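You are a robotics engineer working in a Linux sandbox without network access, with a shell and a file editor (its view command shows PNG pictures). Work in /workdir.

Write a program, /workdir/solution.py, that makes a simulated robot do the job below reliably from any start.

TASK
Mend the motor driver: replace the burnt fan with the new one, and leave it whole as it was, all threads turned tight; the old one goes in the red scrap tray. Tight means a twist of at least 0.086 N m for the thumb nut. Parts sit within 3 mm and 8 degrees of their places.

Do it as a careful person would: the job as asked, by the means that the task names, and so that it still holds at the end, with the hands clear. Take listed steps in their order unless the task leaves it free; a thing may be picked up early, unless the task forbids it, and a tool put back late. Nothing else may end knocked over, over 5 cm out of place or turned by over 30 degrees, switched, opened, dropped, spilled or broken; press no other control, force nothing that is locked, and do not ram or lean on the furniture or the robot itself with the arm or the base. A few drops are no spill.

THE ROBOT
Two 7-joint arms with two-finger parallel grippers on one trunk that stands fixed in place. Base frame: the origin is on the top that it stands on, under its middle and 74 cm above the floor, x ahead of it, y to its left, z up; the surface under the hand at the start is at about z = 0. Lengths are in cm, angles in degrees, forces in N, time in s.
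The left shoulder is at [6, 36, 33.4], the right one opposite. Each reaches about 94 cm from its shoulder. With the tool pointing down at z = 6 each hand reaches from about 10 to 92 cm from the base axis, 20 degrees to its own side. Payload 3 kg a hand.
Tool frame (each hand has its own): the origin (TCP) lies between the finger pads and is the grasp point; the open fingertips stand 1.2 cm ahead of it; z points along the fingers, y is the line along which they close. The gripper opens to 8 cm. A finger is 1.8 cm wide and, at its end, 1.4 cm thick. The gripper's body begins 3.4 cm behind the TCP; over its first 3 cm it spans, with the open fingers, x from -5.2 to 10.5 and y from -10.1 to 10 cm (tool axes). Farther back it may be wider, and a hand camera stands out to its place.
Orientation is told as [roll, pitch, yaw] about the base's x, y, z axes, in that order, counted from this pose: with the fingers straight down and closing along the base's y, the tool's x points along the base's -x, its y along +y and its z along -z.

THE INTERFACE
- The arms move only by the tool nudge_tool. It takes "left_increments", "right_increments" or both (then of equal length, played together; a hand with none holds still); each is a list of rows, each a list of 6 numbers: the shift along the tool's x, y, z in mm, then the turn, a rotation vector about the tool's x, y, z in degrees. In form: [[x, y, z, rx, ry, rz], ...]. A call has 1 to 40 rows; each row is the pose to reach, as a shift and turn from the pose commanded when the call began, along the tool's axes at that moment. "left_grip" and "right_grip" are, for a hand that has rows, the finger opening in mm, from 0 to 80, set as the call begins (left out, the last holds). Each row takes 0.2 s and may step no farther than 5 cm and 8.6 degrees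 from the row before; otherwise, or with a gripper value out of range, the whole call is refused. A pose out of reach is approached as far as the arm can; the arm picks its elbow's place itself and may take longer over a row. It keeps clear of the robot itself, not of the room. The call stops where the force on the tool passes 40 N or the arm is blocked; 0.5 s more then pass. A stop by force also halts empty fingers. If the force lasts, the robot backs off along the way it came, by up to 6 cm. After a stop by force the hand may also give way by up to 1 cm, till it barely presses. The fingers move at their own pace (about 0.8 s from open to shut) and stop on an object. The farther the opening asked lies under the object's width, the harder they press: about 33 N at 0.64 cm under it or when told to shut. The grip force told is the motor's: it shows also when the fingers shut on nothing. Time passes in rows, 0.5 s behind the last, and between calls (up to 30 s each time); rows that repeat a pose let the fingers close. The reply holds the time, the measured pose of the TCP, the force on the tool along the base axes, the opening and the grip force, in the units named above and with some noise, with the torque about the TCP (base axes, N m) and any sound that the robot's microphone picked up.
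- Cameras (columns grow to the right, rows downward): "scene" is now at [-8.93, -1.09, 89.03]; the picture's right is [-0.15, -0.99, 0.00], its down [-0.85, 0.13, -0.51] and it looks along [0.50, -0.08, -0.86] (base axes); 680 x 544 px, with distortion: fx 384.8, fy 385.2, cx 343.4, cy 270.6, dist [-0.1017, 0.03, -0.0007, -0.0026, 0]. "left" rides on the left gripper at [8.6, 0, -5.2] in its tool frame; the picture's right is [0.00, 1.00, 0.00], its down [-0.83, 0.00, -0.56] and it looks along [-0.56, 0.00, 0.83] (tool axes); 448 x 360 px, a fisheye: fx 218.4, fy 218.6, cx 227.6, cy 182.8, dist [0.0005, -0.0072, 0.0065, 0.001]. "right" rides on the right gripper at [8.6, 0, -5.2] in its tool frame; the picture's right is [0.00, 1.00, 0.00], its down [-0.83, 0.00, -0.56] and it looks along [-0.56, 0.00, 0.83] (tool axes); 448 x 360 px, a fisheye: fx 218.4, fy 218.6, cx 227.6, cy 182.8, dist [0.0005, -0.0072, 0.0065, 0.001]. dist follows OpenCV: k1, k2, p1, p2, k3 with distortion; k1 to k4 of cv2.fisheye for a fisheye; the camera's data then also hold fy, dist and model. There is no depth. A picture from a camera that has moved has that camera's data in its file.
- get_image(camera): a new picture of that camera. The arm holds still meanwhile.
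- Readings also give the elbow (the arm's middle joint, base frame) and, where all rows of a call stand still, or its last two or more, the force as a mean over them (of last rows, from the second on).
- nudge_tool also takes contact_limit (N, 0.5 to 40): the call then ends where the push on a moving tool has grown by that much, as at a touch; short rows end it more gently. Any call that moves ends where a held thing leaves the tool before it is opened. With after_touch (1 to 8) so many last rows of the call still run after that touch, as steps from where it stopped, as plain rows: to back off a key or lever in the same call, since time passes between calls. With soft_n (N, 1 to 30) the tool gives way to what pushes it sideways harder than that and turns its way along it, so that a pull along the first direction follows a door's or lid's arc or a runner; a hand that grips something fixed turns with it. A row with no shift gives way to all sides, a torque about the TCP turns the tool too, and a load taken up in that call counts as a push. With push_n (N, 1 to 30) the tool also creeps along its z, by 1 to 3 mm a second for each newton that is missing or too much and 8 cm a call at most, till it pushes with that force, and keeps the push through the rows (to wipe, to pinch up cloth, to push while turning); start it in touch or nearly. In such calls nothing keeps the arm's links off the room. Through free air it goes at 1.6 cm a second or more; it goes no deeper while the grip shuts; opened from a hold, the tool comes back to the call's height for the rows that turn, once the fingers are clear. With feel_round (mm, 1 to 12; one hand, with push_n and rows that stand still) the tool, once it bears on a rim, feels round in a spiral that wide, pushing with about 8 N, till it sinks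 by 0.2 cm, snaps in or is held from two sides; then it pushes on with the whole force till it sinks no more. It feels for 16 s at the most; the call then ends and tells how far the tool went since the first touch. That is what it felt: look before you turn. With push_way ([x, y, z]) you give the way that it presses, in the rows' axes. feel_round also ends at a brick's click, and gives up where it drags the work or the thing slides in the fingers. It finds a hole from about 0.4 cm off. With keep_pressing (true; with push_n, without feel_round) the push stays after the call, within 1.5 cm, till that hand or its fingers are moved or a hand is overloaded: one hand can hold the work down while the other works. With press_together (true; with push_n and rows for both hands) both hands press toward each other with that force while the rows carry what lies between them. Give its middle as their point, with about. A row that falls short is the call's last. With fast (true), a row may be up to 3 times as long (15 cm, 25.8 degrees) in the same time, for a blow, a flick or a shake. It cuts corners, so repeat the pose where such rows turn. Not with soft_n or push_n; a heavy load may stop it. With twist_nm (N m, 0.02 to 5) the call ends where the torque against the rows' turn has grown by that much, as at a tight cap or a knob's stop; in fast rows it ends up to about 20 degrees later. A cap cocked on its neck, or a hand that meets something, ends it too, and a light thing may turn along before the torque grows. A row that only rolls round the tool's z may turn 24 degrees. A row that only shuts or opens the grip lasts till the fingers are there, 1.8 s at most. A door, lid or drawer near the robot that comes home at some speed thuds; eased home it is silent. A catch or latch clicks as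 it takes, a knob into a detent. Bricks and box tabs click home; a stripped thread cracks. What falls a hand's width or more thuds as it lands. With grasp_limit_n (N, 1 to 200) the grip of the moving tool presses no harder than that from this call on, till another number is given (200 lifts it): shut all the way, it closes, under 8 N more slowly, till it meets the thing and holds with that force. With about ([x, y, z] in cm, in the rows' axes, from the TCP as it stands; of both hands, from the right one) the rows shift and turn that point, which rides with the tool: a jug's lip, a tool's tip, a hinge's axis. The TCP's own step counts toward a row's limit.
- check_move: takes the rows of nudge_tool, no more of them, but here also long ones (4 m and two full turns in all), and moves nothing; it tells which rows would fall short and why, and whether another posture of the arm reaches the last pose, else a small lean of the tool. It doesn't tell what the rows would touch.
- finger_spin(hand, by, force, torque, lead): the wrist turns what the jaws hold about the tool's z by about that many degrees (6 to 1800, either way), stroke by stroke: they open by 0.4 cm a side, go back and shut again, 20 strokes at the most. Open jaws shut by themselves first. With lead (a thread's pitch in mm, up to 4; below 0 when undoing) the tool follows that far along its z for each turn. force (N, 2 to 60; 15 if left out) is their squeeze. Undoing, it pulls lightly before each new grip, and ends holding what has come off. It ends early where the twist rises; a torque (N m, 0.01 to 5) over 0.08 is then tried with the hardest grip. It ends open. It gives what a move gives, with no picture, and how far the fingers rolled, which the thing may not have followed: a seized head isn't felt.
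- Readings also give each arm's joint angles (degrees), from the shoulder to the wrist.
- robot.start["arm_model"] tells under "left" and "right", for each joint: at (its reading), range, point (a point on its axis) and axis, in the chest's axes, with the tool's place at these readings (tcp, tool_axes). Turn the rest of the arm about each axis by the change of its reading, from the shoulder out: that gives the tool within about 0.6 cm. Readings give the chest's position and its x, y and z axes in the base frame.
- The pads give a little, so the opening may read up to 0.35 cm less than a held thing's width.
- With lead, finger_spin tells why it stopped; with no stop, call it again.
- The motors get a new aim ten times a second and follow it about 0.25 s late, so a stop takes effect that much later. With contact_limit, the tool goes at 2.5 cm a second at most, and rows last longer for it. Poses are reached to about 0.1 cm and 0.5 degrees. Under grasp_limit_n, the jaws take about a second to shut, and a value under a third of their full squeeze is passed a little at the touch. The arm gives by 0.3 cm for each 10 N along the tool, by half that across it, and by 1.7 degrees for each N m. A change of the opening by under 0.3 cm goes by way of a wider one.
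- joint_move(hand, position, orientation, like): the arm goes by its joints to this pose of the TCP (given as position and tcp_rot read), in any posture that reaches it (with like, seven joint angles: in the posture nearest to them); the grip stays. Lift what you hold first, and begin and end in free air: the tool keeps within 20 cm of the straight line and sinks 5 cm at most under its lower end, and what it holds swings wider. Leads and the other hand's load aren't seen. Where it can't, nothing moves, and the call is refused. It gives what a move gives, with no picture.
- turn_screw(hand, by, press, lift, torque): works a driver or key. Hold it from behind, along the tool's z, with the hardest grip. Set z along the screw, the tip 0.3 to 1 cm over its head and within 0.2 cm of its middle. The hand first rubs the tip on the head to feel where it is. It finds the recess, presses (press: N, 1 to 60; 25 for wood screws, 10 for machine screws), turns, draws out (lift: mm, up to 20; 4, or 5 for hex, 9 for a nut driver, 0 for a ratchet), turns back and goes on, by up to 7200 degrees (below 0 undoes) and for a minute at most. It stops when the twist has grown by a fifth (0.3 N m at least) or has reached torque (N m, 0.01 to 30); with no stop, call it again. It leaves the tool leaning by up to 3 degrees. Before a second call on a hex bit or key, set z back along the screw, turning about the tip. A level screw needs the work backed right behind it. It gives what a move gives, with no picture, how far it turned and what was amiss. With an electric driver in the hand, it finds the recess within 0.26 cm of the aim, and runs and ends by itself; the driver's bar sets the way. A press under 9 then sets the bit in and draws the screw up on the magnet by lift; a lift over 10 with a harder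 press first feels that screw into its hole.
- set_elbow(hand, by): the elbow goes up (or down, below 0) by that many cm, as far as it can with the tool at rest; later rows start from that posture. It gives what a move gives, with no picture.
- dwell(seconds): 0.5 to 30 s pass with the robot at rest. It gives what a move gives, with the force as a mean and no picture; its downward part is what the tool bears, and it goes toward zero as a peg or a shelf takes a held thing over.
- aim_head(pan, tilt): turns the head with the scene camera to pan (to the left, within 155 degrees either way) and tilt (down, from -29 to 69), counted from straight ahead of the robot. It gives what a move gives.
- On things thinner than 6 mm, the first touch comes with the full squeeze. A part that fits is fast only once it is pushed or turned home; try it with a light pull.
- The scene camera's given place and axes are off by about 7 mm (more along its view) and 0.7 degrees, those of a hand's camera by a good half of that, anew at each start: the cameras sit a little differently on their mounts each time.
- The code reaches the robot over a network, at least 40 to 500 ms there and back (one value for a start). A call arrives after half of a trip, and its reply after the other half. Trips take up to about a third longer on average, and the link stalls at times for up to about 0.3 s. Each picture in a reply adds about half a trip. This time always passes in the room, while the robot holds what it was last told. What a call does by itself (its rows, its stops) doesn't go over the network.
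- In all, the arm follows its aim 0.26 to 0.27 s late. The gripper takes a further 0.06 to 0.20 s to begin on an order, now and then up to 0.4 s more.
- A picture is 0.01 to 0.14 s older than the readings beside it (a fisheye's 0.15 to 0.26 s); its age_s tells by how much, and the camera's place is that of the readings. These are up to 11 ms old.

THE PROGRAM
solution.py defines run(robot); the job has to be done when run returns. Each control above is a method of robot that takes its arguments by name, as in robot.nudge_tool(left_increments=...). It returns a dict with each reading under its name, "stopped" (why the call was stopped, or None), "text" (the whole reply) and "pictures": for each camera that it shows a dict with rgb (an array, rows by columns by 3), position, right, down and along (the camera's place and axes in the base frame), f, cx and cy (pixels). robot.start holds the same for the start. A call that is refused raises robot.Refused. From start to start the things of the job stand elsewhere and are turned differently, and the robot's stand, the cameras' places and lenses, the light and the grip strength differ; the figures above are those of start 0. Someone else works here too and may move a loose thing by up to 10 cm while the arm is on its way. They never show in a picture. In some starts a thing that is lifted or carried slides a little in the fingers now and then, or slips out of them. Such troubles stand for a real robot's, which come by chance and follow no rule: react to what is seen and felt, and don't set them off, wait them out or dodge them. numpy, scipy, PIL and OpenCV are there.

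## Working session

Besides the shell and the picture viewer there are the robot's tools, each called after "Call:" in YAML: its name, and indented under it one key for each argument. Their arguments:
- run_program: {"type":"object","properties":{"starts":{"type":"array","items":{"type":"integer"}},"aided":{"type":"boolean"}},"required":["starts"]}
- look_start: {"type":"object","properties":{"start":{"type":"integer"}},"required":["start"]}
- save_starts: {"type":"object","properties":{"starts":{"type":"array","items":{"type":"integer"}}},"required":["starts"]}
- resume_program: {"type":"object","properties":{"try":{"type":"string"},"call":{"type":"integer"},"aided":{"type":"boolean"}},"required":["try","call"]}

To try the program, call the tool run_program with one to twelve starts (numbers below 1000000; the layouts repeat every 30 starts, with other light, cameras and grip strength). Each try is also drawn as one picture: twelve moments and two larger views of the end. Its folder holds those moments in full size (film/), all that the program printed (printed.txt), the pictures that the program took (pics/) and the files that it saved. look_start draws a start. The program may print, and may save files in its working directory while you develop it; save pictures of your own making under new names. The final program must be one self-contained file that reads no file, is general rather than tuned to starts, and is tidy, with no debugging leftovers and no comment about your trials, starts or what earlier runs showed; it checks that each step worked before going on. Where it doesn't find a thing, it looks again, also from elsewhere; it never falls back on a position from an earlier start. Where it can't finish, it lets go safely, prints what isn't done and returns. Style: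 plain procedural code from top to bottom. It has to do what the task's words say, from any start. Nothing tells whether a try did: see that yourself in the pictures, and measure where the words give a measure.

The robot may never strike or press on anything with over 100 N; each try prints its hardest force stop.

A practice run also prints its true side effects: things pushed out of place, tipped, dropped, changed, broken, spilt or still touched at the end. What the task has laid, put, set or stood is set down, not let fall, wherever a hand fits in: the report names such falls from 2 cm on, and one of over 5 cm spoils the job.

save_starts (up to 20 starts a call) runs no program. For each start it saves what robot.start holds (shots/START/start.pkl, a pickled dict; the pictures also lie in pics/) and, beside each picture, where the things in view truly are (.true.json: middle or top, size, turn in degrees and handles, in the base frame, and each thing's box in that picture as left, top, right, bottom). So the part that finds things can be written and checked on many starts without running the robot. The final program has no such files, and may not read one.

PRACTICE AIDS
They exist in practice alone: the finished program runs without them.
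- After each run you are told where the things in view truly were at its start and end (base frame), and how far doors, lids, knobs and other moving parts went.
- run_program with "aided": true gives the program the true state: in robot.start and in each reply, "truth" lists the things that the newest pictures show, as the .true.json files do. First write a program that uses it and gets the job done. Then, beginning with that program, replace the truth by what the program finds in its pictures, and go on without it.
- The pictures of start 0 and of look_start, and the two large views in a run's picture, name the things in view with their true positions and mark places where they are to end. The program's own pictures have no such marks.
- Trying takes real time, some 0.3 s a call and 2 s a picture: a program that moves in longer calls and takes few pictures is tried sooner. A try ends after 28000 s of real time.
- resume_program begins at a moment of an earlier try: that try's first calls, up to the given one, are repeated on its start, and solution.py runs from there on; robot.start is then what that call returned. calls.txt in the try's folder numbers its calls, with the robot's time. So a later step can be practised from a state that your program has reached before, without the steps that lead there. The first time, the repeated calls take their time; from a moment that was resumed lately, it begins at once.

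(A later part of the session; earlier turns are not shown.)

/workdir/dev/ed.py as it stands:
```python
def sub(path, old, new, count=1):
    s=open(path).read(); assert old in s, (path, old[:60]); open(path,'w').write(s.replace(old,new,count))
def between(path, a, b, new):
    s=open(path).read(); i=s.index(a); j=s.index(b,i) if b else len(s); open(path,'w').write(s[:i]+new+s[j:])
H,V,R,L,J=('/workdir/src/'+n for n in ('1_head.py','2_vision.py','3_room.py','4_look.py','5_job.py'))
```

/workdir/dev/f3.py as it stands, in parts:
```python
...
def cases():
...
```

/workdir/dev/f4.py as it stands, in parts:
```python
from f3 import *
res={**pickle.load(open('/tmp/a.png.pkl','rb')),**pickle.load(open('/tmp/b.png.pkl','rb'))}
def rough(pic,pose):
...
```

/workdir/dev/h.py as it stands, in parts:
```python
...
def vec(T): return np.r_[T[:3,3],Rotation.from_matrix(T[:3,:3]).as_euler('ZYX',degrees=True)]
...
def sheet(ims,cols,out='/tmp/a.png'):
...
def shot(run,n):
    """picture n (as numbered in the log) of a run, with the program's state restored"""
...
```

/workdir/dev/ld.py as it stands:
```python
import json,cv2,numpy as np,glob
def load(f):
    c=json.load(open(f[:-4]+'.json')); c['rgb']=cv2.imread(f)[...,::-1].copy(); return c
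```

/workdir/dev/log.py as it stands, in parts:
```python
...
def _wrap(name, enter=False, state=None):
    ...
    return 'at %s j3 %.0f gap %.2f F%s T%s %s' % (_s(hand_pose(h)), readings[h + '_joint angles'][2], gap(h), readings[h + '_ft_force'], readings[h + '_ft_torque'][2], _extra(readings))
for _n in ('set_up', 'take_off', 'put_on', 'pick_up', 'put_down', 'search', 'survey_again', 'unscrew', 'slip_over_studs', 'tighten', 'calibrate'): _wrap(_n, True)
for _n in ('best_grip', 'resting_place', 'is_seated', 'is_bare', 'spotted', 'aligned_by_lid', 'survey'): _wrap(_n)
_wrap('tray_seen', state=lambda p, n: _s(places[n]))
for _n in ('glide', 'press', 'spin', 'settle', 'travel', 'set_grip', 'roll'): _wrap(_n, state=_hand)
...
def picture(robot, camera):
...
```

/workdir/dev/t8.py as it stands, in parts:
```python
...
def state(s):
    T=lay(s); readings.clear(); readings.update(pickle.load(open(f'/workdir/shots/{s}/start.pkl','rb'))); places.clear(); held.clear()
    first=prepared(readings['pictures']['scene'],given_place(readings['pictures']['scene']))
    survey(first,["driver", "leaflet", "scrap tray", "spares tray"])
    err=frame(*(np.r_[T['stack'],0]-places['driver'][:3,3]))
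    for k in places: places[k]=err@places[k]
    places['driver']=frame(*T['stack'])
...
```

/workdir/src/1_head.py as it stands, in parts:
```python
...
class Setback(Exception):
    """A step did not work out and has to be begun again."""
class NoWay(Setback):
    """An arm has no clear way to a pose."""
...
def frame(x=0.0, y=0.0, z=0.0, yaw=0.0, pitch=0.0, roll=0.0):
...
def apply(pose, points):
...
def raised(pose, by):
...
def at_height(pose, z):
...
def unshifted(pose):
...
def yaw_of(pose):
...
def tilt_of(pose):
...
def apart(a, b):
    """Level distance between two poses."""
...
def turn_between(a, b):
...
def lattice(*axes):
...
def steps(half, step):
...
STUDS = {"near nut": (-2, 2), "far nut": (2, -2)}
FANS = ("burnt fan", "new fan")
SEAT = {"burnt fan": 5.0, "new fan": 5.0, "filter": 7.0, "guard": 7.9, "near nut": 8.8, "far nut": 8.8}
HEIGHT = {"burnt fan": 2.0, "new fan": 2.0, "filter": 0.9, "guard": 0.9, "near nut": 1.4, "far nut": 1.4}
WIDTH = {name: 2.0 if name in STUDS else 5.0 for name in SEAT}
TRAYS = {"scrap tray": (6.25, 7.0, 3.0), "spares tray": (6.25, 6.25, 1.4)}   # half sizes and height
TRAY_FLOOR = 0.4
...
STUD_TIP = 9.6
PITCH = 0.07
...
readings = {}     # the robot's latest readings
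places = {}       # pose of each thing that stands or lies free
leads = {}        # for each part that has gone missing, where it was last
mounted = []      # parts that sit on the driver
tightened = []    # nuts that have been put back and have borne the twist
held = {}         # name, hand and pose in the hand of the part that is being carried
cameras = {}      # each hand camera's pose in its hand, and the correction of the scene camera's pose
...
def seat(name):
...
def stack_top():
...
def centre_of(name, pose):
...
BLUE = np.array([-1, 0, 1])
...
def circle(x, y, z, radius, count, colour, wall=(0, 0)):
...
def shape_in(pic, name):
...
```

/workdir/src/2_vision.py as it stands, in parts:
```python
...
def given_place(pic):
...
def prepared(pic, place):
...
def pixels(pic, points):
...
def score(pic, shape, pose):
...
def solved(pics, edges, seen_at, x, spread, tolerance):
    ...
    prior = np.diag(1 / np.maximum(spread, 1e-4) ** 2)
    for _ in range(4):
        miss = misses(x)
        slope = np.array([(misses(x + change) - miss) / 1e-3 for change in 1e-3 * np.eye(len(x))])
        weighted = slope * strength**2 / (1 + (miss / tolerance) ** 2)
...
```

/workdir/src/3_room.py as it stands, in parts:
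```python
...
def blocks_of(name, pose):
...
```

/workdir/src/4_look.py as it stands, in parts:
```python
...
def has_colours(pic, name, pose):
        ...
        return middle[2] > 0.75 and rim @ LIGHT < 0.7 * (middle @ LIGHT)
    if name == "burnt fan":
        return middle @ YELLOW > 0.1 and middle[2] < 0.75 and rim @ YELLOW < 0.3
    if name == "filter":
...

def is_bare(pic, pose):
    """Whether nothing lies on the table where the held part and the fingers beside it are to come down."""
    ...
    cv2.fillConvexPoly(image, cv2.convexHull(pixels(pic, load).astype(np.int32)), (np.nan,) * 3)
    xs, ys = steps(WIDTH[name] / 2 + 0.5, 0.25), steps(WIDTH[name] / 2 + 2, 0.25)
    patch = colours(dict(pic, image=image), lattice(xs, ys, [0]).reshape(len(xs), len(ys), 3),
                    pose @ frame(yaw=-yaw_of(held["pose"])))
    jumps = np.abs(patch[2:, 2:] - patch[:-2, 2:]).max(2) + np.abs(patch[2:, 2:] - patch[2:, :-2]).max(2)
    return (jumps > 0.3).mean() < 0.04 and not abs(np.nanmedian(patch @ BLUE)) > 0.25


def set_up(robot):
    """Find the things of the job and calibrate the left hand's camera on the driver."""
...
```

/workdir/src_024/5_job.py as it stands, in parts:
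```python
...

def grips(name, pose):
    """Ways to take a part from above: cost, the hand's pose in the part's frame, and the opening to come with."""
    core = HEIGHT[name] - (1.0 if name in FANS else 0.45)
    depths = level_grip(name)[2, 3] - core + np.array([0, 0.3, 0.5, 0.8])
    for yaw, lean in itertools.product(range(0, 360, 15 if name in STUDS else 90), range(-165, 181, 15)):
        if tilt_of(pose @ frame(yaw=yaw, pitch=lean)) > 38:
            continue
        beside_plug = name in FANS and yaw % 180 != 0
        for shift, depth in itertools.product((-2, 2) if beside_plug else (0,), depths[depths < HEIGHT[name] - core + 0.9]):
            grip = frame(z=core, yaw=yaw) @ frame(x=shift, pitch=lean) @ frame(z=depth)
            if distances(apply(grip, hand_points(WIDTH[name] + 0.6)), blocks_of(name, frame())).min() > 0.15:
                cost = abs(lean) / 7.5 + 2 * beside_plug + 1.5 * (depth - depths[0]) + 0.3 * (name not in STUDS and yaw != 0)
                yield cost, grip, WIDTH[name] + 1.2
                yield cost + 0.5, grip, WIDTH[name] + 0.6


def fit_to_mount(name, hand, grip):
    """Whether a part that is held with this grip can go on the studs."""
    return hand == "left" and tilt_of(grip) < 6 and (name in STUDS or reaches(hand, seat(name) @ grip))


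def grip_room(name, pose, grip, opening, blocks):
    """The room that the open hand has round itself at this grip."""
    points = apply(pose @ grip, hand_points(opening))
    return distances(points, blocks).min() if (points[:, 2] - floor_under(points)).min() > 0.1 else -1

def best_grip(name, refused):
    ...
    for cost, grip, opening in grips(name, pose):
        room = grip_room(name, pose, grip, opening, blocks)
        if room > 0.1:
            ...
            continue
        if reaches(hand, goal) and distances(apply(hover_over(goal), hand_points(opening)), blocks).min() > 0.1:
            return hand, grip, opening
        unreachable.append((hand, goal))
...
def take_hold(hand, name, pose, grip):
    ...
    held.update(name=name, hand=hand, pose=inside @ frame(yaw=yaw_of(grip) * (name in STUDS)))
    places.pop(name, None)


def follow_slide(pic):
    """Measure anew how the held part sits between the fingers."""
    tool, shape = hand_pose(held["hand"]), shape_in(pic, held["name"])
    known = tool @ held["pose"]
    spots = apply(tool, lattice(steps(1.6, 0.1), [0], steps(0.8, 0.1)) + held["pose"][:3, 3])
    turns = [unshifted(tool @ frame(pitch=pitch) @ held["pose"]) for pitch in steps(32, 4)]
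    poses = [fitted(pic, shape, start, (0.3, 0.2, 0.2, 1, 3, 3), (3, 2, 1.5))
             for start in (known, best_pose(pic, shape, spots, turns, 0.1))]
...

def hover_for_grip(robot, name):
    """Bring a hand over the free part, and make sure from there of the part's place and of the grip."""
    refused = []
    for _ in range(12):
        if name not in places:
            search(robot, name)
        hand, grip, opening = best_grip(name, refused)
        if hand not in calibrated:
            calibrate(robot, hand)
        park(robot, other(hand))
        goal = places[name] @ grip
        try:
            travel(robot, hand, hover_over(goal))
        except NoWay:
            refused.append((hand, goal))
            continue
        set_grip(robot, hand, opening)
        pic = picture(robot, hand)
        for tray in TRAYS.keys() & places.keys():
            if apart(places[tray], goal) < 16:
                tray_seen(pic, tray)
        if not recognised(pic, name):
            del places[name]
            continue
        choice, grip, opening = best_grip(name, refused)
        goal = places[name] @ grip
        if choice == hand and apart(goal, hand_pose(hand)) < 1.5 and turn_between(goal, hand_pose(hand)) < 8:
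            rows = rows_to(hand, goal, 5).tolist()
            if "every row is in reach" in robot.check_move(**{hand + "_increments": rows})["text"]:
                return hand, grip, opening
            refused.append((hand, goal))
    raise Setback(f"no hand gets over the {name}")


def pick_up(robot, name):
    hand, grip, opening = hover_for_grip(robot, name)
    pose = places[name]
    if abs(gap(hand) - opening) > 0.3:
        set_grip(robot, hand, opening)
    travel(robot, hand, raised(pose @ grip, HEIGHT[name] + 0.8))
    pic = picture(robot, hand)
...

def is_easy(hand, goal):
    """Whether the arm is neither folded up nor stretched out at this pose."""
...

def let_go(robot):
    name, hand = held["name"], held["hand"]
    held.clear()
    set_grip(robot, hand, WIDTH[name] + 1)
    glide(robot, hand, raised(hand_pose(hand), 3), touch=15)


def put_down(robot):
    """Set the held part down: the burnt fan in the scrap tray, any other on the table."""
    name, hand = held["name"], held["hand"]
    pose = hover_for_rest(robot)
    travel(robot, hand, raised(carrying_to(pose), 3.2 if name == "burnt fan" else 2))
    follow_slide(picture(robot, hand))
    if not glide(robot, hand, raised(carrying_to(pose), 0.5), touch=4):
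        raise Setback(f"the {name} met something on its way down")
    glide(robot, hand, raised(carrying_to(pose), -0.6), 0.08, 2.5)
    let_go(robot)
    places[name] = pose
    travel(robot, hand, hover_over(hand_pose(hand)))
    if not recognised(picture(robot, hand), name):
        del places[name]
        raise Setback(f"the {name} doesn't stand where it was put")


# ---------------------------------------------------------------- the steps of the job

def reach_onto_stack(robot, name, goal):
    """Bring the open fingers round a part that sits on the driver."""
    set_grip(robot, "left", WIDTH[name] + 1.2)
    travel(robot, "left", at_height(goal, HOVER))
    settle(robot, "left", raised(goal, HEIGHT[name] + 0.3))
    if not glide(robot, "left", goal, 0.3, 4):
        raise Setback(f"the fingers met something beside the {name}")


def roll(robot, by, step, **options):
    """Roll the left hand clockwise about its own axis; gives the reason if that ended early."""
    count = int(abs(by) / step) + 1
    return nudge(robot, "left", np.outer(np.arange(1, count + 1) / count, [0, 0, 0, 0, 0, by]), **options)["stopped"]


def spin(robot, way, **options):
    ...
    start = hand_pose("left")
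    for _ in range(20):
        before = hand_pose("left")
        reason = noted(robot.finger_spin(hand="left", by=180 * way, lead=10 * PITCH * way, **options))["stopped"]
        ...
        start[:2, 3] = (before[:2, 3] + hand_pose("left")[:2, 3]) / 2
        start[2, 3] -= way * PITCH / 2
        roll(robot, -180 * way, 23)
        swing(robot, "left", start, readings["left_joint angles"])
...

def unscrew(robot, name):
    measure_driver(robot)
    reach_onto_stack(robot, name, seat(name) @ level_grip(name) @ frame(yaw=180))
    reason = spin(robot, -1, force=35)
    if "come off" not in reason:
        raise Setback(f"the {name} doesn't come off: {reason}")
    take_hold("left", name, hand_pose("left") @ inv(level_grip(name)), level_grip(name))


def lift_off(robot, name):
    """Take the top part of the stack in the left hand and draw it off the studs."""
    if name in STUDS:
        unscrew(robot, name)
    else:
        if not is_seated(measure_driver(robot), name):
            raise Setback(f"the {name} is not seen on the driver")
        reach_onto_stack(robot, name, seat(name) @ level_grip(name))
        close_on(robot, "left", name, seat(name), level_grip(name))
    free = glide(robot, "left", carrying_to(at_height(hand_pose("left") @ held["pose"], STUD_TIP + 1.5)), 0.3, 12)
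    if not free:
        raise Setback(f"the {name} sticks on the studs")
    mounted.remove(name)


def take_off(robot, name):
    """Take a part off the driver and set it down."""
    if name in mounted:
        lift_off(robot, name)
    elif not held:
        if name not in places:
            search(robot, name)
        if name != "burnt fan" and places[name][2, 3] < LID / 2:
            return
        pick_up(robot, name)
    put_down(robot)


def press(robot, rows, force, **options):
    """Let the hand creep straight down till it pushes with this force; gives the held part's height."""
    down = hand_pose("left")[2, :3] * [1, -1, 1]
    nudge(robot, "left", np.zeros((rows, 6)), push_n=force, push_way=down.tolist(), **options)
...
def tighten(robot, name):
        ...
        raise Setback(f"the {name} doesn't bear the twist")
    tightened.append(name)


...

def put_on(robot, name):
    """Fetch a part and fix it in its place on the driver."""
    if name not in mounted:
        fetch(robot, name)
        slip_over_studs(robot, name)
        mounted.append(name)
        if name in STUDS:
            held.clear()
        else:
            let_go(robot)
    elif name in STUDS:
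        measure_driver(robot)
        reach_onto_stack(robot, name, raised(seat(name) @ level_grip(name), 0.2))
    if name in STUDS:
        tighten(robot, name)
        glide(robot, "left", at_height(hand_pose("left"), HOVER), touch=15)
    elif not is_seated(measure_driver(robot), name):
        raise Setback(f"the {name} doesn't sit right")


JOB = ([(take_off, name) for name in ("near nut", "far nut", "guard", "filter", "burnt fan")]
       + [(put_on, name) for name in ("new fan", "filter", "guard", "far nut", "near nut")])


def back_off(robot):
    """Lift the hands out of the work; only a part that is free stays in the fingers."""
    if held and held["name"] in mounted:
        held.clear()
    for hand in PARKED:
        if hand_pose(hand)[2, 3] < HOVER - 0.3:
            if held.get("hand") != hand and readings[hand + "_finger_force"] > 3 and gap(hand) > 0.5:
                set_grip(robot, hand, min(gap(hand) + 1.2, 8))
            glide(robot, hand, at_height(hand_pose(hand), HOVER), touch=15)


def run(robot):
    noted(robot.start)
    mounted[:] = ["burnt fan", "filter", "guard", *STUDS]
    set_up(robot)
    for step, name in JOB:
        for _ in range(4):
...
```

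```bash
cd /workdir && python3 - <<'EOF'
exec(open('/workdir/dev/ed.py').read())
sub(H,'tightened = []    # nuts that have been put back and have borne the twist\n','')
sub(H,'leads = {}        # for each part that has gone missing, where it was last','leads = {}        # for a part whose place is not known, where it was last')
sub(R,'''        held.clear()
        set_grip(robot, hand, WIDTH[name] + 0.6)
''','''        held.clear()
        if name in STUDS and name not in mounted and apart(leads[name], seat(name)) < 1:
            mounted.append(name)   # it may well have stayed on its stud, where the fingers will feel for it
        set_grip(robot, hand, WIDTH[name] + 0.6)
''')
# ---- look
between(L,"def is_bare","    xs, ys = steps(WIDTH",'''def sits_right(robot, name):
    """Whether a plate or a fan lies on its seat; if it doesn't, it is noted as lying free."""
    if not is_seated(measure_driver(robot), name):
        mounted.remove(name)
        leads[name] = seat(name)
        search(robot, name)
        if norm((places[name] - seat(name))[:3, 3]) < 0.28 and turn_between(places[name], seat(name)) < 4:
            mounted.append(name)
            del places[name]
    return name in mounted


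def is_bare(pic, pose):
    """Whether nothing lies on the table where the held part and the fingers beside it are to come down."""
    name, hand, image = held["name"], held["hand"], pic["image"].copy()
    fingers = hand_points(gap(hand))
    hiding = np.r_[apply(held["pose"], part_points(name) * 1.1), fingers[fingers[:, 2] < 3] * 1.1]
    hidden = pixels(pic, apply(inv(pic["place"]) @ hand_pose(hand), hiding))
    cv2.fillConvexPoly(image, cv2.convexHull(hidden.astype(np.int32)), (np.nan,) * 3)
''')
sub(L,'''                    pose @ frame(yaw=-yaw_of(held["pose"])))''','''                    frame(*centre_of(name, pose)[:2], 0, yaw_of(pose @ inv(held["pose"]))))''')
sub(L,'''    return (jumps > 0.3).mean() < 0.04 and not abs(np.nanmedian(patch @ BLUE)) > 0.25''','''    return (jumps > 0.3).mean() < 0.04 and (np.abs(patch @ BLUE) > 0.25).mean() < 0.4''')
between(L,"def set_up",None,'''def first_look(robot):
    """Note the cameras' seats, and the things that the first picture shows."""
    pictures = robot.start["pictures"]
    cameras.update({hand: inv(hand_pose(hand)) @ given_place(pictures[hand]) for hand in PARKED}, scene=frame())
    pic = prepared(pictures["scene"], given_place(pictures["scene"]))
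    if "driver" not in survey(pic, ["driver", "leaflet", *TRAYS]):
        fan = spotted(pic, "new fan", table_spots(0.4), 0.4)
        if fan is not None:
            places["new fan"] = fan


def locate(robot, name):
    """Find the large things that have not shown yet, and calibrate the cameras on the driver."""
    for hand in PARKED:
        rise(robot, hand, 38)
    missing = [thing for thing in (name, "leaflet", "scrap tray") if thing not in places]
    if missing:
        survey_again(robot, missing)
    driver = calibrate(robot, "left")
    error = frame(*(driver[:3, 3] - places[name][:3, 3]))
    if apart(error, frame()) < 4:
        head = given_place(robot.start["pictures"]["scene"])
        cameras["scene"] = inv(head) @ error @ head
        places.update({thing: error @ pose for thing, pose in places.items()})
    places[name] = driver


''')
# ---- job
between(J,"def grips","def fit_to_mount",'''def grips(name, pose):
    """Ways to take a part from above: cost, the hand's pose in the part's frame, and the opening to come with."""
    core = HEIGHT[name] - (1.0 if name in FANS else 0.45)
    depths = level_grip(name)[2, 3] - core + np.array([0, 0.3, 0.5, 0.8])
    leans = range(-180, 180, 5 if tilt_of(pose) > 20 else 15)
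    for yaw, lean in itertools.product(range(0, 360, 15 if name in STUDS else 90), leans):
        if tilt_of(pose @ frame(yaw=yaw, pitch=lean)) > 38:
            continue
        beside_plug = name in FANS and yaw % 180 != 0
        left_over = max(0, lean - 48, -lean - 25)   # the tilt that the part will keep when it is set down
        onto_plug = name in FANS and left_over > 40 and frame(yaw=yaw, pitch=lean)[0, 2] > 0.01
        effort = abs(lean) / 7.5 + left_over / 2.5 + 2 * beside_plug + 6 * onto_plug + 0.3 * (name not in STUDS and yaw != 0)
        for shift, depth in itertools.product((-2, 2) if beside_plug else (0,), depths[depths < HEIGHT[name] - core + 0.9]):
            grip = frame(z=core, yaw=yaw) @ frame(x=shift, pitch=lean) @ frame(z=depth)
            if distances(apply(grip, hand_points(WIDTH[name] + 0.6)), blocks_of(name, frame())).min() > 0.15:
                yield effort + 1.5 * (depth - depths[0]), grip, WIDTH[name] + 1.2
                yield effort + 1.5 * (depth - depths[0]) + 0.5, grip, WIDTH[name] + 0.6


''')
sub(J,'''    return distances(points, blocks).min() if (points[:, 2] - floor_under(points)).min() > 0.1 else -1''','''    return distances(points, blocks).min() if clearance(points) > 0.1 else -1''')
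sub(J,'''hand_points(opening)), blocks).min() > 0.1:
            return hand, grip, opening''','''hand_points(opening)), blocks).min() > 0.8:
            return hand, grip, opening''')
sub(J,'''    known = tool @ held["pose"]
''','''    known = tool @ held["pose"]
    if apply(inv(known), pic["place"][:3, 3])[2] < HEIGHT[held["name"]] + 1.5:
        return
''')
sub(J,'''"""Measure anew how the held part sits between the fingers."""''','''"""Measure anew how the held part sits between the fingers, if its top is turned to the camera."""''')
between(J,"def hover_for_grip","def is_easy",'''def hover_for_grip(robot, name):
    """Bring a hand over the free part, and make sure from there of the part's place and of the grip."""
    refused, examined = [], False
    for _ in range(12):
        if name not in places:
            search(robot, name)
            examined = True
        hand, grip, opening = best_grip(name, refused)
        if hand not in calibrated:
            calibrate(robot, hand)
        park(robot, other(hand))
        goal = places[name] @ grip
        try:
            travel(robot, hand, hover_over(goal))
        except NoWay:
            refused.append((hand, goal))
            continue
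        set_grip(robot, hand, opening)
        pic = picture(robot, hand)
        for tray in TRAYS.keys() & places.keys():
            if apart(places[tray], goal) < 16:
                tray_seen(pic, tray)
        seen = is_plain(name) and recognised(pic, name)
        if is_plain(name) and not seen and not examined:
            leads[name] = places.pop(name)
            continue
        choice, grip, opening = best_grip(name, refused)
        goal = places[name] @ grip
        if choice == hand and apart(goal, hand_pose(hand)) < 1.5 and turn_between(goal, hand_pose(hand)) < 8:
            rows = rows_to(hand, goal, 5).tolist()
            if "every row is in reach" in robot.check_move(**{hand + "_increments": rows})["text"]:
                return hand, grip, opening, seen
            refused.append((hand, goal))
    raise Setback(f"no hand gets over the {name}")


def pick_up(robot, name):
    hand, grip, opening, seen = hover_for_grip(robot, name)
    pose = leads[name] = places.pop(name)
    if abs(gap(hand) - opening) > 0.3:
        set_grip(robot, hand, opening)
    settle(robot, hand, hover_over(pose @ grip))
    if not glide(robot, hand, raised(pose @ grip, HEIGHT[name] + 0.8)):
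        raise Setback(f"the hand met something over the {name}")
    if seen and tilt_of(grip) < 6:
        pic = picture(robot, hand)
        close = fitted(pic, shape_in(pic, name), pose)
        if score(pic, shape_in(pic, name), close) < 0.45 or apart(close, pose) > 0.5:
            raise Setback(f"the {name} has been moved")
        pose = pose @ frame(*(inv(pose) @ close)[:2, 3]) if name in STUDS else close
    settle(robot, hand, raised(pose @ grip, HEIGHT[name] + 0.3))
    if not glide(robot, hand, pose @ grip, 0.3, 4) and hand_pose(hand)[2, 3] > (pose @ grip)[2, 3] + 0.3:
        raise Setback(f"the fingers met something beside the {name}")
    close_on(robot, hand, name, pose, grip)
    glide(robot, hand, hover_over(hand_pose(hand)), touch=12)


def most_upright(name):
    """The held part's pose on the table's origin: as upright as may be with the hand off the table."""
    grip, points = inv(held["pose"]), hand_points(WIDTH[name] + 1.2)
    for turn in sorted(range(-180, 180, 2), key=abs):
        pose = unshifted(grip @ frame(pitch=turn) @ held["pose"])
        heights = apply(pose @ grip, points)[:, 2]
        lift = max(-apply(pose, part_points(name))[:, 2].min(), 0.15 - heights[points[:, 2] < 3].min())
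        if heights.min() + lift > 0.14:
            break
    return frame(*-centre_of(name, pose)[:2], lift) @ pose


def in_scrap_tray(name, pose):
    return (np.abs(apply(inv(places["scrap tray"]) @ pose, part_points(name))) < (*TRAYS["scrap tray"][:2], 6)).all()


def resting_places(name):
    """Poses at which the held part could be set down, each with the room to keep round it; the best come first."""
    here, lying = hand_pose(held["hand"]) @ held["pose"], most_upright(name)
    if name == "burnt fan" and tilt_of(lying) < 1:
        tray = places["scrap tray"]
        poses = [tray @ frame(*spot) @ lying for spot in lattice(steps(2, 1), steps(2, 1), [TRAY_FLOOR], range(0, 360, 30))]
        for pose in sorted(poses, key=lambda pose: apart(pose, tray) + turn_between(pose, here) / 100):
            yield pose, 0.6
    spots = lattice(np.arange(8, 60, 2), np.arange(-36, 46, 2), [0])
    room = WIDTH[name] / 2 + 2 + 3 * (tilt_of(lying) > 1)
    spots = spots[(distances(spots + [0, 0, 0.5], obstacles()) > room) & (floor_under(spots) == 0)]
    options = [(spot, yaw) for spot in spots for yaw in range(0, 360, 45)]
    poses = [frame(*spot, yaw_of(places["driver"]) + yaw) @ lying for spot, yaw in options]
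    costs = [apart(pose, places["driver"]) + 0.3 * apart(pose, here) + turn_between(pose, here) / 15
             + max(0, 22 - pose[0, 3]) + yaw % 90 / 10 for pose, (_, yaw) in zip(poses, options)]
    for margin, index in itertools.product((1.5, 0.6), np.argsort(costs)):
        yield poses[index], margin


def resting_place(name, refused):
    """The best place where the held part can be set down and, unless it is scrap, be picked up by the left hand."""
    blocks = obstacles()

    def is_handy(hand, goal, margin):
        return (is_easy(hand, goal) and grip_room(name, goal, frame(), WIDTH[name] + 1.2, blocks) > margin
                and reaches(hand, goal))

    for pose, margin in resting_places(name):
        if any(apart(pose, tried) < reach and turn_between(pose, tried) < turn for tried, reach, turn in refused):
            continue
        again = [frame(*pose[:3, 3], yaw_of(pose) + yaw) @ level_grip(name) for yaw in (0, 180)]
        if (distances(apply(pose, part_points(name)), blocks).min() > margin
                and is_handy(held["hand"], carrying_to(pose), margin)
                and (in_scrap_tray(name, pose) or any(is_handy("left", goal, margin) for goal in again))):
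            return pose
    raise Setback(f"there is no room for the {name}")


''')
sub(J,'''        if name == "burnt fan":
            before = places''','''        if in_scrap_tray(name, pose):
            before = places''')
between(J,"def let_go","def roll",'''def let_go(robot):
    name, hand = held["name"], held["hand"]
    leads[name] = hand_pose(hand) @ held["pose"]
    held.clear()
    set_grip(robot, hand, WIDTH[name] + 1)
    glide(robot, hand, raised(hand_pose(hand), 3), touch=15)


def put_down(robot):
    """Set the held part down as upright as the grip allows: the burnt fan in the scrap tray, any other on the table."""
    name, hand = held["name"], held["hand"]
    pose = hover_for_rest(robot)
    travel(robot, hand, raised(carrying_to(pose), 3.2 if in_scrap_tray(name, pose) else 2))
    follow_slide(picture(robot, hand))
    if not glide(robot, hand, raised(carrying_to(pose), 0.5), touch=4):
        raise Setback(f"the {name} met something on its way down")
    glide(robot, hand, raised(carrying_to(pose), -0.6), 0.08, 2.5)
    let_go(robot)
    glide(robot, hand, hover_over(hand_pose(hand)), touch=15)
    if tilt_of(pose) < 1:
        places[name] = pose
        if not recognised(picture(robot, hand), name):
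            del places[name]


# ---------------------------------------------------------------- the steps of the job

def reach_onto_stack(robot, name, goal):
    """Bring the open fingers round a part that sits on the driver."""
    set_grip(robot, "left", WIDTH[name] + 1.2)
    travel(robot, "left", at_height(goal, HOVER))
    settle(robot, "left", raised(goal, HEIGHT[name] + 0.3))
    if not glide(robot, "left", goal, 0.3, 4):
        raise Setback(f"the fingers met something beside the {name}")


def grip_nut(robot, name, grip):
    """Shut the fingers on a nut on its stud; if they find none, it is noted as missing."""
    measure_driver(robot)
    reach_onto_stack(robot, name, seat(name) @ grip)
    set_grip(robot, "left", 0)
    if gap("left") < WIDTH[name] - 0.6:
        mounted.remove(name)
        leads[name] = seat(name)
        raise Setback(f"the {name} is not on its stud")


''')
sub(J,'''    for _ in range(20):
        before = hand_pose("left")''','''    for _ in range(26):
        before = hand_pose("left")''')
sub(J,'''        start[2, 3] -= way * PITCH / 2
''','''        start[2, 3] = max(start[2, 3] - way * PITCH / 2, stack_top() + 1.35)
''')
between(J,"def unscrew","def press",'''def unscrew(robot, name):
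    grip_nut(robot, name, level_grip(name) @ frame(yaw=180))
    reason = spin(robot, -1, force=35)
    if "come off" not in reason:
        raise Setback(f"the {name} doesn't come off: {reason}")
    take_hold("left", name, hand_pose("left") @ inv(level_grip(name)), level_grip(name))


def lift_off(robot, name):
    """Take the top part of the stack in the left hand and draw it off the studs."""
    if name in STUDS:
        unscrew(robot, name)
    else:
        reach_onto_stack(robot, name, seat(name) @ level_grip(name))
        close_on(robot, "left", name, seat(name), level_grip(name))
    if not glide(robot, "left", carrying_to(at_height(hand_pose("left") @ held["pose"], STUD_TIP + 1.5)), 0.3, 12):
        raise Setback(f"the {name} sticks on the studs")
    mounted.remove(name)


def is_put_away(name):
    if name == "burnt fan":
        return in_scrap_tray(name, places[name])
    return is_plain(name) and places[name][2, 3] < 0.3


def take_off(robot, name):
    """Take a part off the driver and put it away."""
    if name in mounted and (name in STUDS or sits_right(robot, name)):
        lift_off(robot, name)
    for _ in range(6):
        if not held:
            if name not in places:
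                search(robot, name)
            if is_put_away(name):
                return
            pick_up(robot, name)
        put_down(robot)
    raise Setback(f"the {name} doesn't stay where it is put")


''')
sub(J,'''    tightened.append(name)
''','''    glide(robot, "left", at_height(hand_pose("left"), HOVER), touch=15)
''')
sub(J,'''    for _ in range(4):
        if not held:
            pick_up(robot, name)''','''    for _ in range(6):
        if not held:
            pick_up(robot, name)''')
between(J,"def put_on",None,'''def put_on(robot, name):
    """Fetch a part and fix it in its place on the driver."""
    if name not in mounted:
        fetch(robot, name)
        slip_over_studs(robot, name)
        mounted.append(name)
        if name in STUDS:
            held.clear()
        else:
            let_go(robot)
    elif name in STUDS:
        grip_nut(robot, name, raised(level_grip(name), 0.2))
    if name in STUDS:
        tighten(robot, name)
    elif not sits_right(robot, name):
        raise Setback(f"the {name} doesn't sit right")


def leave(robot, name):
    """Take the hands out of the work."""
    for hand in PARKED:
        park(robot, hand)


JOB = [(locate, "driver"),
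       *((take_off, name) for name in ("near nut", "far nut", "guard", "filter", "burnt fan")),
       *((put_on, name) for name in ("new fan", "filter", "guard", "far nut", "near nut")),
       (leave, "driver")]


def back_off(robot):
    """Lift the hands out of the work; only a part that is free stays in the fingers."""
    if held and held["name"] in mounted:
        held.clear()
    for hand in PARKED:
        if hand_pose(hand)[2, 3] < HOVER - 0.3:
            if held.get("hand") != hand and readings[hand + "_finger_force"] > 3:
                set_grip(robot, hand, min(gap(hand) + 1.2, 8))
            glide(robot, hand, at_height(hand_pose(hand), HOVER), touch=15)


def carried_out(robot, step, name):
    """Do a step of the job, beginning it again after each setback; tells whether it got done."""
    for attempt in range(7):
        try:
            if attempt:
                back_off(robot)
            step(robot, name)
            return True
        except Setback as setback:
            print(f"Setback: {setback}.")
    return False


def give_up(robot, name):
    """Set down what is held, if need be straight below the hand."""
    if held:
        try:
            put_down(robot)
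        except Setback:
            if held:
                glide(robot, held["hand"], at_height(hand_pose(held["hand"]), 0), touch=3)
                let_go(robot)
    leave(robot, name)


def run(robot):
    noted(robot.start)
    mounted[:] = ["burnt fan", "filter", "guard", *STUDS]
    first_look(robot)
    for index, (step, name) in enumerate(JOB):
        if not carried_out(robot, step, name):
            carried_out(robot, give_up, name)
            print("Not done:", ", ".join(f"{step.__name__} the {name}".replace("_", " ") for step, name in JOB[index:]))
            return
    print("The driver is mended.")
''')
sub(J,'''def grip_room(name, pose, grip, opening, blocks):
    """The room that the open hand has round itself at this grip."""
    points = apply(pose @ grip, hand_points(opening))''','''def hand_room(goal, opening, blocks):
    """The room that the open hand has round itself at this pose."""
    points = apply(goal, hand_points(opening))''')
sub(J,"room = grip_room(name, pose, grip, opening, blocks)","room = hand_room(pose @ grip, opening, blocks)")
sub(J,"distances(apply(hover_over(goal), hand_points(opening)), blocks).min() > 0.8","hand_room(hover_over(goal), opening, blocks) > 0.8")
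sub(J,'''        return (is_easy(hand, goal) and grip_room(name, goal, frame(), WIDTH[name] + 1.2, blocks) > margin
                and reaches(hand, goal))''','''        return is_easy(hand, goal) and hand_room(goal, WIDTH[name] + 1.2, blocks) > margin and reaches(hand, goal)''')
sub(J,'''    places.pop(name, None)
''','')
D='/workdir/dev/log.py'
sub(D,"('set_up', 'take_off'","('locate', 'examine', 'take_off'")
sub(D,"_wrap('tray_seen'","for _n in ('fallen_pose', 'settled', 'likeliest'): _wrap(_n)\n_wrap('tray_seen'")
EOF
grep -n "JOB" dev/log.py; cat dev/t8.py
```

```text
"""planning only: rest the four parts, then get the (moved) new fan"""
exec(open('/workdir/dev/h.py').read())
from multiprocessing import Pool
def state(s):
    T=lay(s); readings.clear(); readings.update(pickle.load(open(f'/workdir/shots/{s}/start.pkl','rb'))); places.clear(); held.clear()
    first=prepared(readings['pictures']['scene'],given_place(readings['pictures']['scene']))
    survey(first,["driver", "leaflet", "scrap tray", "spares tray"])
    err=frame(*(np.r_[T['stack'],0]-places['driver'][:3,3]))
    for k in places: places[k]=err@places[k]
    places['driver']=frame(*T['stack'])
    places['new fan']=frame(*T['hub'][:2],T['hub'][2]-1,T['plug']+180)
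    return T
def put(hand,pose):
    readings[hand+'_position']=pose[:3,3]; readings[hand+'_tcp_rot']=vec(pose)[3:][::-1]; a=posture(hand,pose); assert a is not None,(hand,vec(pose)); readings[hand+'_joint angles']=a
def go(hand,pose):
    w=route(hand,pose,[])
    if w is None: raise NoWay('no way %s %s'%(hand,vec(pose).round()))
    put(hand,pose)
def rest(name):
    refused=[]
    for _ in range(10):
        p=resting_place(name,refused)
        try: go(held['hand'],hover_over(carrying_to(p))); break
        except NoWay: refused.append((p,2.5,20))
    else: raise Setback('no rest reached')
    go(held['hand'],raised(carrying_to(p),3.2 if name=='burnt fan' else 2))
    hand=held['hand']; held.clear(); places[name]=p; put(hand,hover_over(hand_pose(hand))); return p
def pick(name):
    refused=[]
    for _ in range(12):
        hand,grip,op=best_grip(name,refused); put(other(hand),PARKED[other(hand)]); readings[hand+'_finger_gap']=op
        try: go(hand,hover_over(places[name]@grip)); go(hand,raised(places[name]@grip,HEIGHT[name]+.8)); break
        except NoWay: refused.append((hand,places[name]@grip))
    else: raise Setback('no hand gets over')
    j3=readings[hand+'_joint angles'][2]
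    put(hand,places[name]@grip); take_hold(hand,name,places[name],grip); readings[hand+'_finger_gap']=WIDTH[name]; put(hand,raised(hand_pose(hand),3))
    return '%s y%.0f l%.0f%s'%(hand[0],yaw_of(grip),tilt_of(grip),' j3=%.0f'%j3 if abs(j3)>1 else '')
def one(s):
    t=time.process_time(); T=state(s); out='%d '%s; rng=np.random.default_rng(s)
    mounted[:]=["burnt fan","filter","guard",*STUDS]; put('right',PARKED['right'])
    try:
        for name in ("near nut","far nut","guard","filter","burnt fan"):
            mounted.remove(name); put('left',at_height(seat(name),12.5)); take_hold('left',name,hand_pose('left')@inv(level_grip(name)),level_grip(name)); readings['left_finger_gap']=WIDTH[name]
            p=rest(name); out+=str(vec(p)[[0,1,3]].round().astype(int).tolist()).replace(' ','')
    except Setback as e: return out+' FAIL '+str(e)
    saved=dict(places); start=hand_pose('left'); out+=' cpu %.0f'%(time.process_time()-t)
    for k in range(int(sys.argv[3])):
        places.clear(); places.update(saved); held.clear(); put('left',start); put('right',PARKED['right'])
        while k:
            a=rng.uniform(0,6.28); d=rng.uniform(5,10); p=frame(*(saved['new fan'][:2,3]+d*np.array([np.cos(a),np.sin(a)])),0,rng.uniform(0,360))
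            pts=apply(p,part_points('new fan'))
            if distances(pts,obstacles('new fan')).min()>1 and floor_under(pts).max()==0: places['new fan']=p; break
        at=vec(places['new fan'])[[0,1,3]].round().astype(int).tolist(); how=[]
        try:
            for _ in range(3):
                how.append(pick('new fan'))
                if fit_to_mount('new fan',held['hand'],inv(held['pose'])): break
                rest('new fan')
            else: raise Setback('loops')
            go('left',raised(carrying_to(at_height(seat('new fan'),9.85)),1.6))
            out+=' | '+'>'.join(how)
        except Setback as e: out+=' | FAIL %s %s %s'%(at,how,e)
    return out
if __name__=='__main__':
    with Pool(8) as P:
        for r in P.imap(one,range(int(sys.argv[1]),int(sys.argv[2]))): print(r,flush=True)
```

```bash
cd /workdir/dev && cat > f5.py <<'EOF'
"""planning only: recover the parts of the drop experiment"""
from f3 import *
import h
res={**pickle.load(open('/tmp/a.png.pkl','rb')),**pickle.load(open('/tmp/b.png.pkl','rb'))}
def put(hand,pose):
    readings[hand+'_position']=pose[:3,3]; readings[hand+'_tcp_rot']=vec(pose)[3:][::-1]; a=posture(hand,pose); assert a is not None,(hand,vec(pose)); readings[hand+'_joint angles']=a
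def go(hand,pose):
    if route(hand,pose,[]) is None: raise NoWay('no way %s %s'%(hand,vec(pose).round()))
    put(hand,pose)
def rest(name):
    refused=[]
    for _ in range(10):
        p=resting_place(name,refused)
        try: go(held['hand'],hover_over(carrying_to(p))); break
        except NoWay: refused.append((p,2.5,20))
    else: raise Setback('no rest reached')
    go(held['hand'],raised(carrying_to(p),3.2 if in_scrap_tray(name,p) else 2))
    hand=held['hand']; held.clear(); put(hand,hover_over(hand_pose(hand)))
    t=tilt_of(p); stable=(0 if t<29 else 35 if t<68 else 90 if t<117 else 180) if name in STUDS else (0 if t<68 else 90 if t<112 else 180)
    axis=np.cross([0,0,1],p[:3,2]); q=unshifted(p)
    if t>1: q[:3,:3]=Rotation.from_rotvec(axis/norm(axis)*(stable-t),degrees=True).as_matrix()@q[:3,:3]
    q=frame(*(centre_of(name,p)-centre_of(name,q))[:2],p[2,3]*(t<1)-apply(q,part_points(name))[:,2].min())@q
    if name in STUDS: q=frame(*q[:3,3],np.degrees(np.arctan2(q[1,2],q[0,2])),stable)
    places[name]=q; return 'put(%.0f,%.0f) t%.0f'%(*p[:2,3],t)
def pick(name):
    refused=[]
    for _ in range(12):
        hand,grip,op=best_grip(name,refused); put(other(hand),PARKED[other(hand)]); readings[hand+'_finger_gap']=op
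        try: go(hand,hover_over(places[name]@grip)); break
        except NoWay: refused.append((hand,places[name]@grip))
    else: raise Setback('no hand gets over')
    p=places.pop(name); put(hand,p@grip); take_hold(hand,name,p,grip); readings[hand+'_finger_gap']=WIDTH[name]; put(hand,hover_over(hand_pose(hand)))
    return '%s %.0f'%(hand[0],np.degrees(np.arctan2(-held['pose'][0,2],held['pose'][2,2])))
for run,name,ns,t in cases()[int(sys.argv[1]):int(sys.argv[2])]:
    if (run,name) not in res: continue
    shot(run,ns[0]); t0=time.process_time(); held.clear()
    for k in list(places):
        if k in SEAT and k!='new fan': del places[k]
    places[name]=res[run,name]; how=[]
    try:
        for _ in range(6):
            how.append(pick(name))
            if name!='burnt fan' and fit_to_mount(name,held['hand'],inv(held['pose'])): break
            how.append(rest(name))
            if name=='burnt fan' and is_put_away(name): break
        else: raise Setback('loops')
    except Setback as e: how.append('FAIL %s'%e)
    print(run[9:],name,t['centre'],t['tilt'],':',' > '.join(how),'cpu %.0f'%(time.process_time()-t0),flush=True)
EOF
export OMP_NUM_THREADS=1 && (timeout 560 python3 f5.py 0 30 > /tmp/o1 2>&1 & timeout 560 python3 f5.py 30 99 > /tmp/o2 2>&1; wait; cat /tmp/o1 /tmp/o2 | cut -c1-170)
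```

```text
12 near nut [27.7, 8.2, 0.7] 0 : FAIL no hand reaches the near nut cpu 3
12 far nut [25.8, -1.2, 0.7] 180 : l 155 > put(12,-6) t106 > l -75 > put(12,-13) t48 > l -20 > put(20,-12) t0 > l -0 cpu 33
12 guard [12.2, 5.5, 0.5] 180 : FAIL no hand reaches the guard cpu 0
12 filter [11.7, -6.6, 0.5] 0 : l -0 cpu 2
12 burnt fan [25.2, 10.1, 5.4] 19 : l 0 > put(22,-23) t0 cpu 3
15 near nut [42.0, 4.1, 0.7] 180 : l -155 > put(18,-7) t128 > l 155 > put(16,-3) t106 > l 65 > put(18,-6) t16 > l -0 cpu 26
15 far nut [31.9, 6.9, 4.3] 180 : l 150 > put(16,-3) t102 > l 65 > put(18,-6) t16 > l -0 cpu 16
15 guard [47.9, -9.8, 0.5] 180 : l -0 cpu 0
15 filter [29.2, -33.0, 0.5] 180 : l -0 cpu 1
15 burnt fan [19.7, -5.3, 1.0] 0 : l -0 > put(29,-20) t0 cpu 1
15 new fan [18.8, -1.0, 2.1] 152 : l 115 > put(38,29) t42 > l -0 cpu 7
16 near nut [29.0, 10.2, 4.6] 90 : l 55 > put(42,-20) t6 > l -0 cpu 13
16 far nut [31.2, 14.0, 4.3] 0 : l -0 cpu 5
16 guard [29.0, 11.1, 5.7] 45 : l -10 > put(34,-6) t0 > l 0 cpu 5
16 new fan [31.3, -18.2, 2.5] 90 : l 65 > put(42,-30) t12 > l 0 cpu 8
17 near nut [33.6, -7.5, 0.8] 35 : l -5 cpu 9
17 far nut [21.4, -2.1, 1.0] 90 : l 95 > put(20,-7) t48 > l -5 cpu 13
17 guard [14.1, -6.5, 0.5] 0 : l -0 cpu 1
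17 burnt fan [39.4, 1.9, 1.0] 180 : FAIL no hand reaches the burnt fan cpu 1
17 new fan [13.6, 3.1, 1.0] 180 : l 155 > put(11,-10) t76 > l 80 > put(18,-2) t22 > l -0 cpu 16
18 far nut [23.9, -15.6, 0.8] 35 : l 0 cpu 9
18 filter [24.8, -11.9, 0.5] 0 : l -0 cpu 1
18 burnt fan [29.2, -15.1, 1.5] 169 : l -0 > put(21,-29) t0 cpu 2
19 near nut [41.5, 6.1, 0.9] 44 : FAIL no hand reaches the near nut cpu 7
19 far nut [33.8, -2.3, 0.7] 180 : l 170 > put(20,-7) t122 > l 155 > put(20,-3) t106 > l 70 > put(20,-2) t24 > l -0 cpu 32
19 guard [20.9, 10.0, 0.5] 180 : r -0 > put(18,6) t0 > l -0 cpu 3
19 filter [38.5, 8.5, 2.2] 43 : l -35 > put(20,-4) t10 > l -0 cpu 4
19 burnt fan [33.8, 19.1, 2.3] 37 : l -5 > put(30,-20) t0 cpu 4
20 near nut [36.5, -6.3, 1.0] 90 : FAIL no hand reaches the near nut cpu 3
20 far nut [33.0, -4.4, 0.7] 180 : FAIL no hand reaches the far nut cpu 7
20 guard [14.7, -8.1, 0.5] 180 : l -0 cpu 1
20 filter [33.9, -0.1, 0.8] 172 : FAIL no hand reaches the filter cpu 0
20 burnt fan [19.4, -7.9, 2.8] 131 : l -15 > put(22,-21) t0 cpu 2
21 near nut [40.5, 0.4, 1.1] 151 : FAIL no hand reaches the near nut cpu 9
21 far nut [21.3, -2.9, 4.3] 0 : l -0 cpu 4
21 guard [38.9, -5.7, 0.5] 180 : FAIL no hand reaches the guard cpu 1
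21 filter [28.0, -12.5, 2.5] 90 : l 45 > put(20,-16) t0 > l 0 cpu 4
21 burnt fan [35.5, 17.1, 1.0] 0 : l -0 > put(31,-25) t0 cpu 2
21 new fan [37.8, 3.8, 1.0] 180 : l 170 > put(46,19) t100 > l -90 > put(46,19) t54 > l -0 cpu 9
22 near nut [25.7, -1.3, 0.7] 180 : l 155 > put(20,-11) t106 > l 65 > put(20,-12) t16 > l -0 cpu 16
22 far nut [46.4, -15.6, 1.0] 90 : FAIL no hand reaches the far nut cpu 3
22 guard [26.4, -2.3, 1.4] 15 : r 0 > put(36,-2) t0 > l -0 cpu 3
22 filter [18.5, 6.4, 1.7] 33 : l -5 cpu 1
22 burnt fan [26.8, -8.9, 1.0] 180 : l -0 > put(31,-22) t0 cpu 1
22 new fan [35.2, 14.4, 1.0] 0 : l -0 cpu 1
23 near nut [15.5, -9.8, 0.8] 35 : l 0 cpu 6
23 far nut [15.5, -2.8, 1.0] 90 : l 80 > put(16,-2) t32 > l -15 > put(18,-8) t0 > l -0 cpu 15
23 guard [40.0, 1.8, 0.5] 180 : FAIL no hand reaches the guard cpu 0
25 far nut [37.5, -23.4, 0.7] 180 : l 155 > put(19,-12) t106 > l 65 > put(20,-12) t18 > l -0 cpu 13
25 guard [22.8, 0.0, 0.5] 180 : l -0 cpu 0
25 filter [29.5, -13.3, 0.5] 0 : l -0 cpu 1
25 burnt fan [17.3, -1.6, 1.0] 180 : l -0 > put(29,-25) t0 cpu 1
25 new fan [26.1, -16.7, 3.0] 90 : l 65 > put(18,-12) t12 > l -0 cpu 5
26 near nut [42.9, 1.3, 0.8] 36 : FAIL no hand reaches the near nut cpu 8
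26 far nut [30.3, -7.3, 0.7] 180 : l 155 > put(23,-10) t106 > l 80 > put(18,-6) t34 > l -0 cpu 26
26 guard [22.7, -2.5, 0.5] 0 : l -0 cpu 1
26 filter [23.0, 3.4, 0.5] 180 : l -0 cpu 1
26 burnt fan [32.8, 14.9, 2.5] 33 : l -0 > put(28,-24) t0 cpu 3
```

```bash
cd /workdir/dev && cat > f6.py <<'EOF'
from f3 import *
want=[('12','near nut'),('12','guard'),('17','burnt fan'),('19','near nut'),('20','near nut'),('20','far nut'),('20','filter'),('21','near nut'),('21','guard'),('22','far nut'),('23','guard'),('26','near nut')]
ims=[]
for run,name,ns,t in cases():
    if (run[9:],name) in want:
        pic=shot(run,ns[1]); im=pic['rgb'][...,::-1].copy(); u=pixels(pic,apply(inv(pic['place']),t['centre'])).astype(int)
        cv2.circle(im,tuple(u.tolist()),22 if 'nut' in name else 50,(0,0,255),1); cv2.putText(im,f'{run[9:]} {name} leaflet {vec(places["leaflet"])[[0,1,3]].round()} drv {vec(places["driver"])[:2].round()}',(3,14),0,0.45,(0,255,255)); ims.append(im)
sheet(ims,4)
EOF
python3 f6.py
```

```text
(no output)
```

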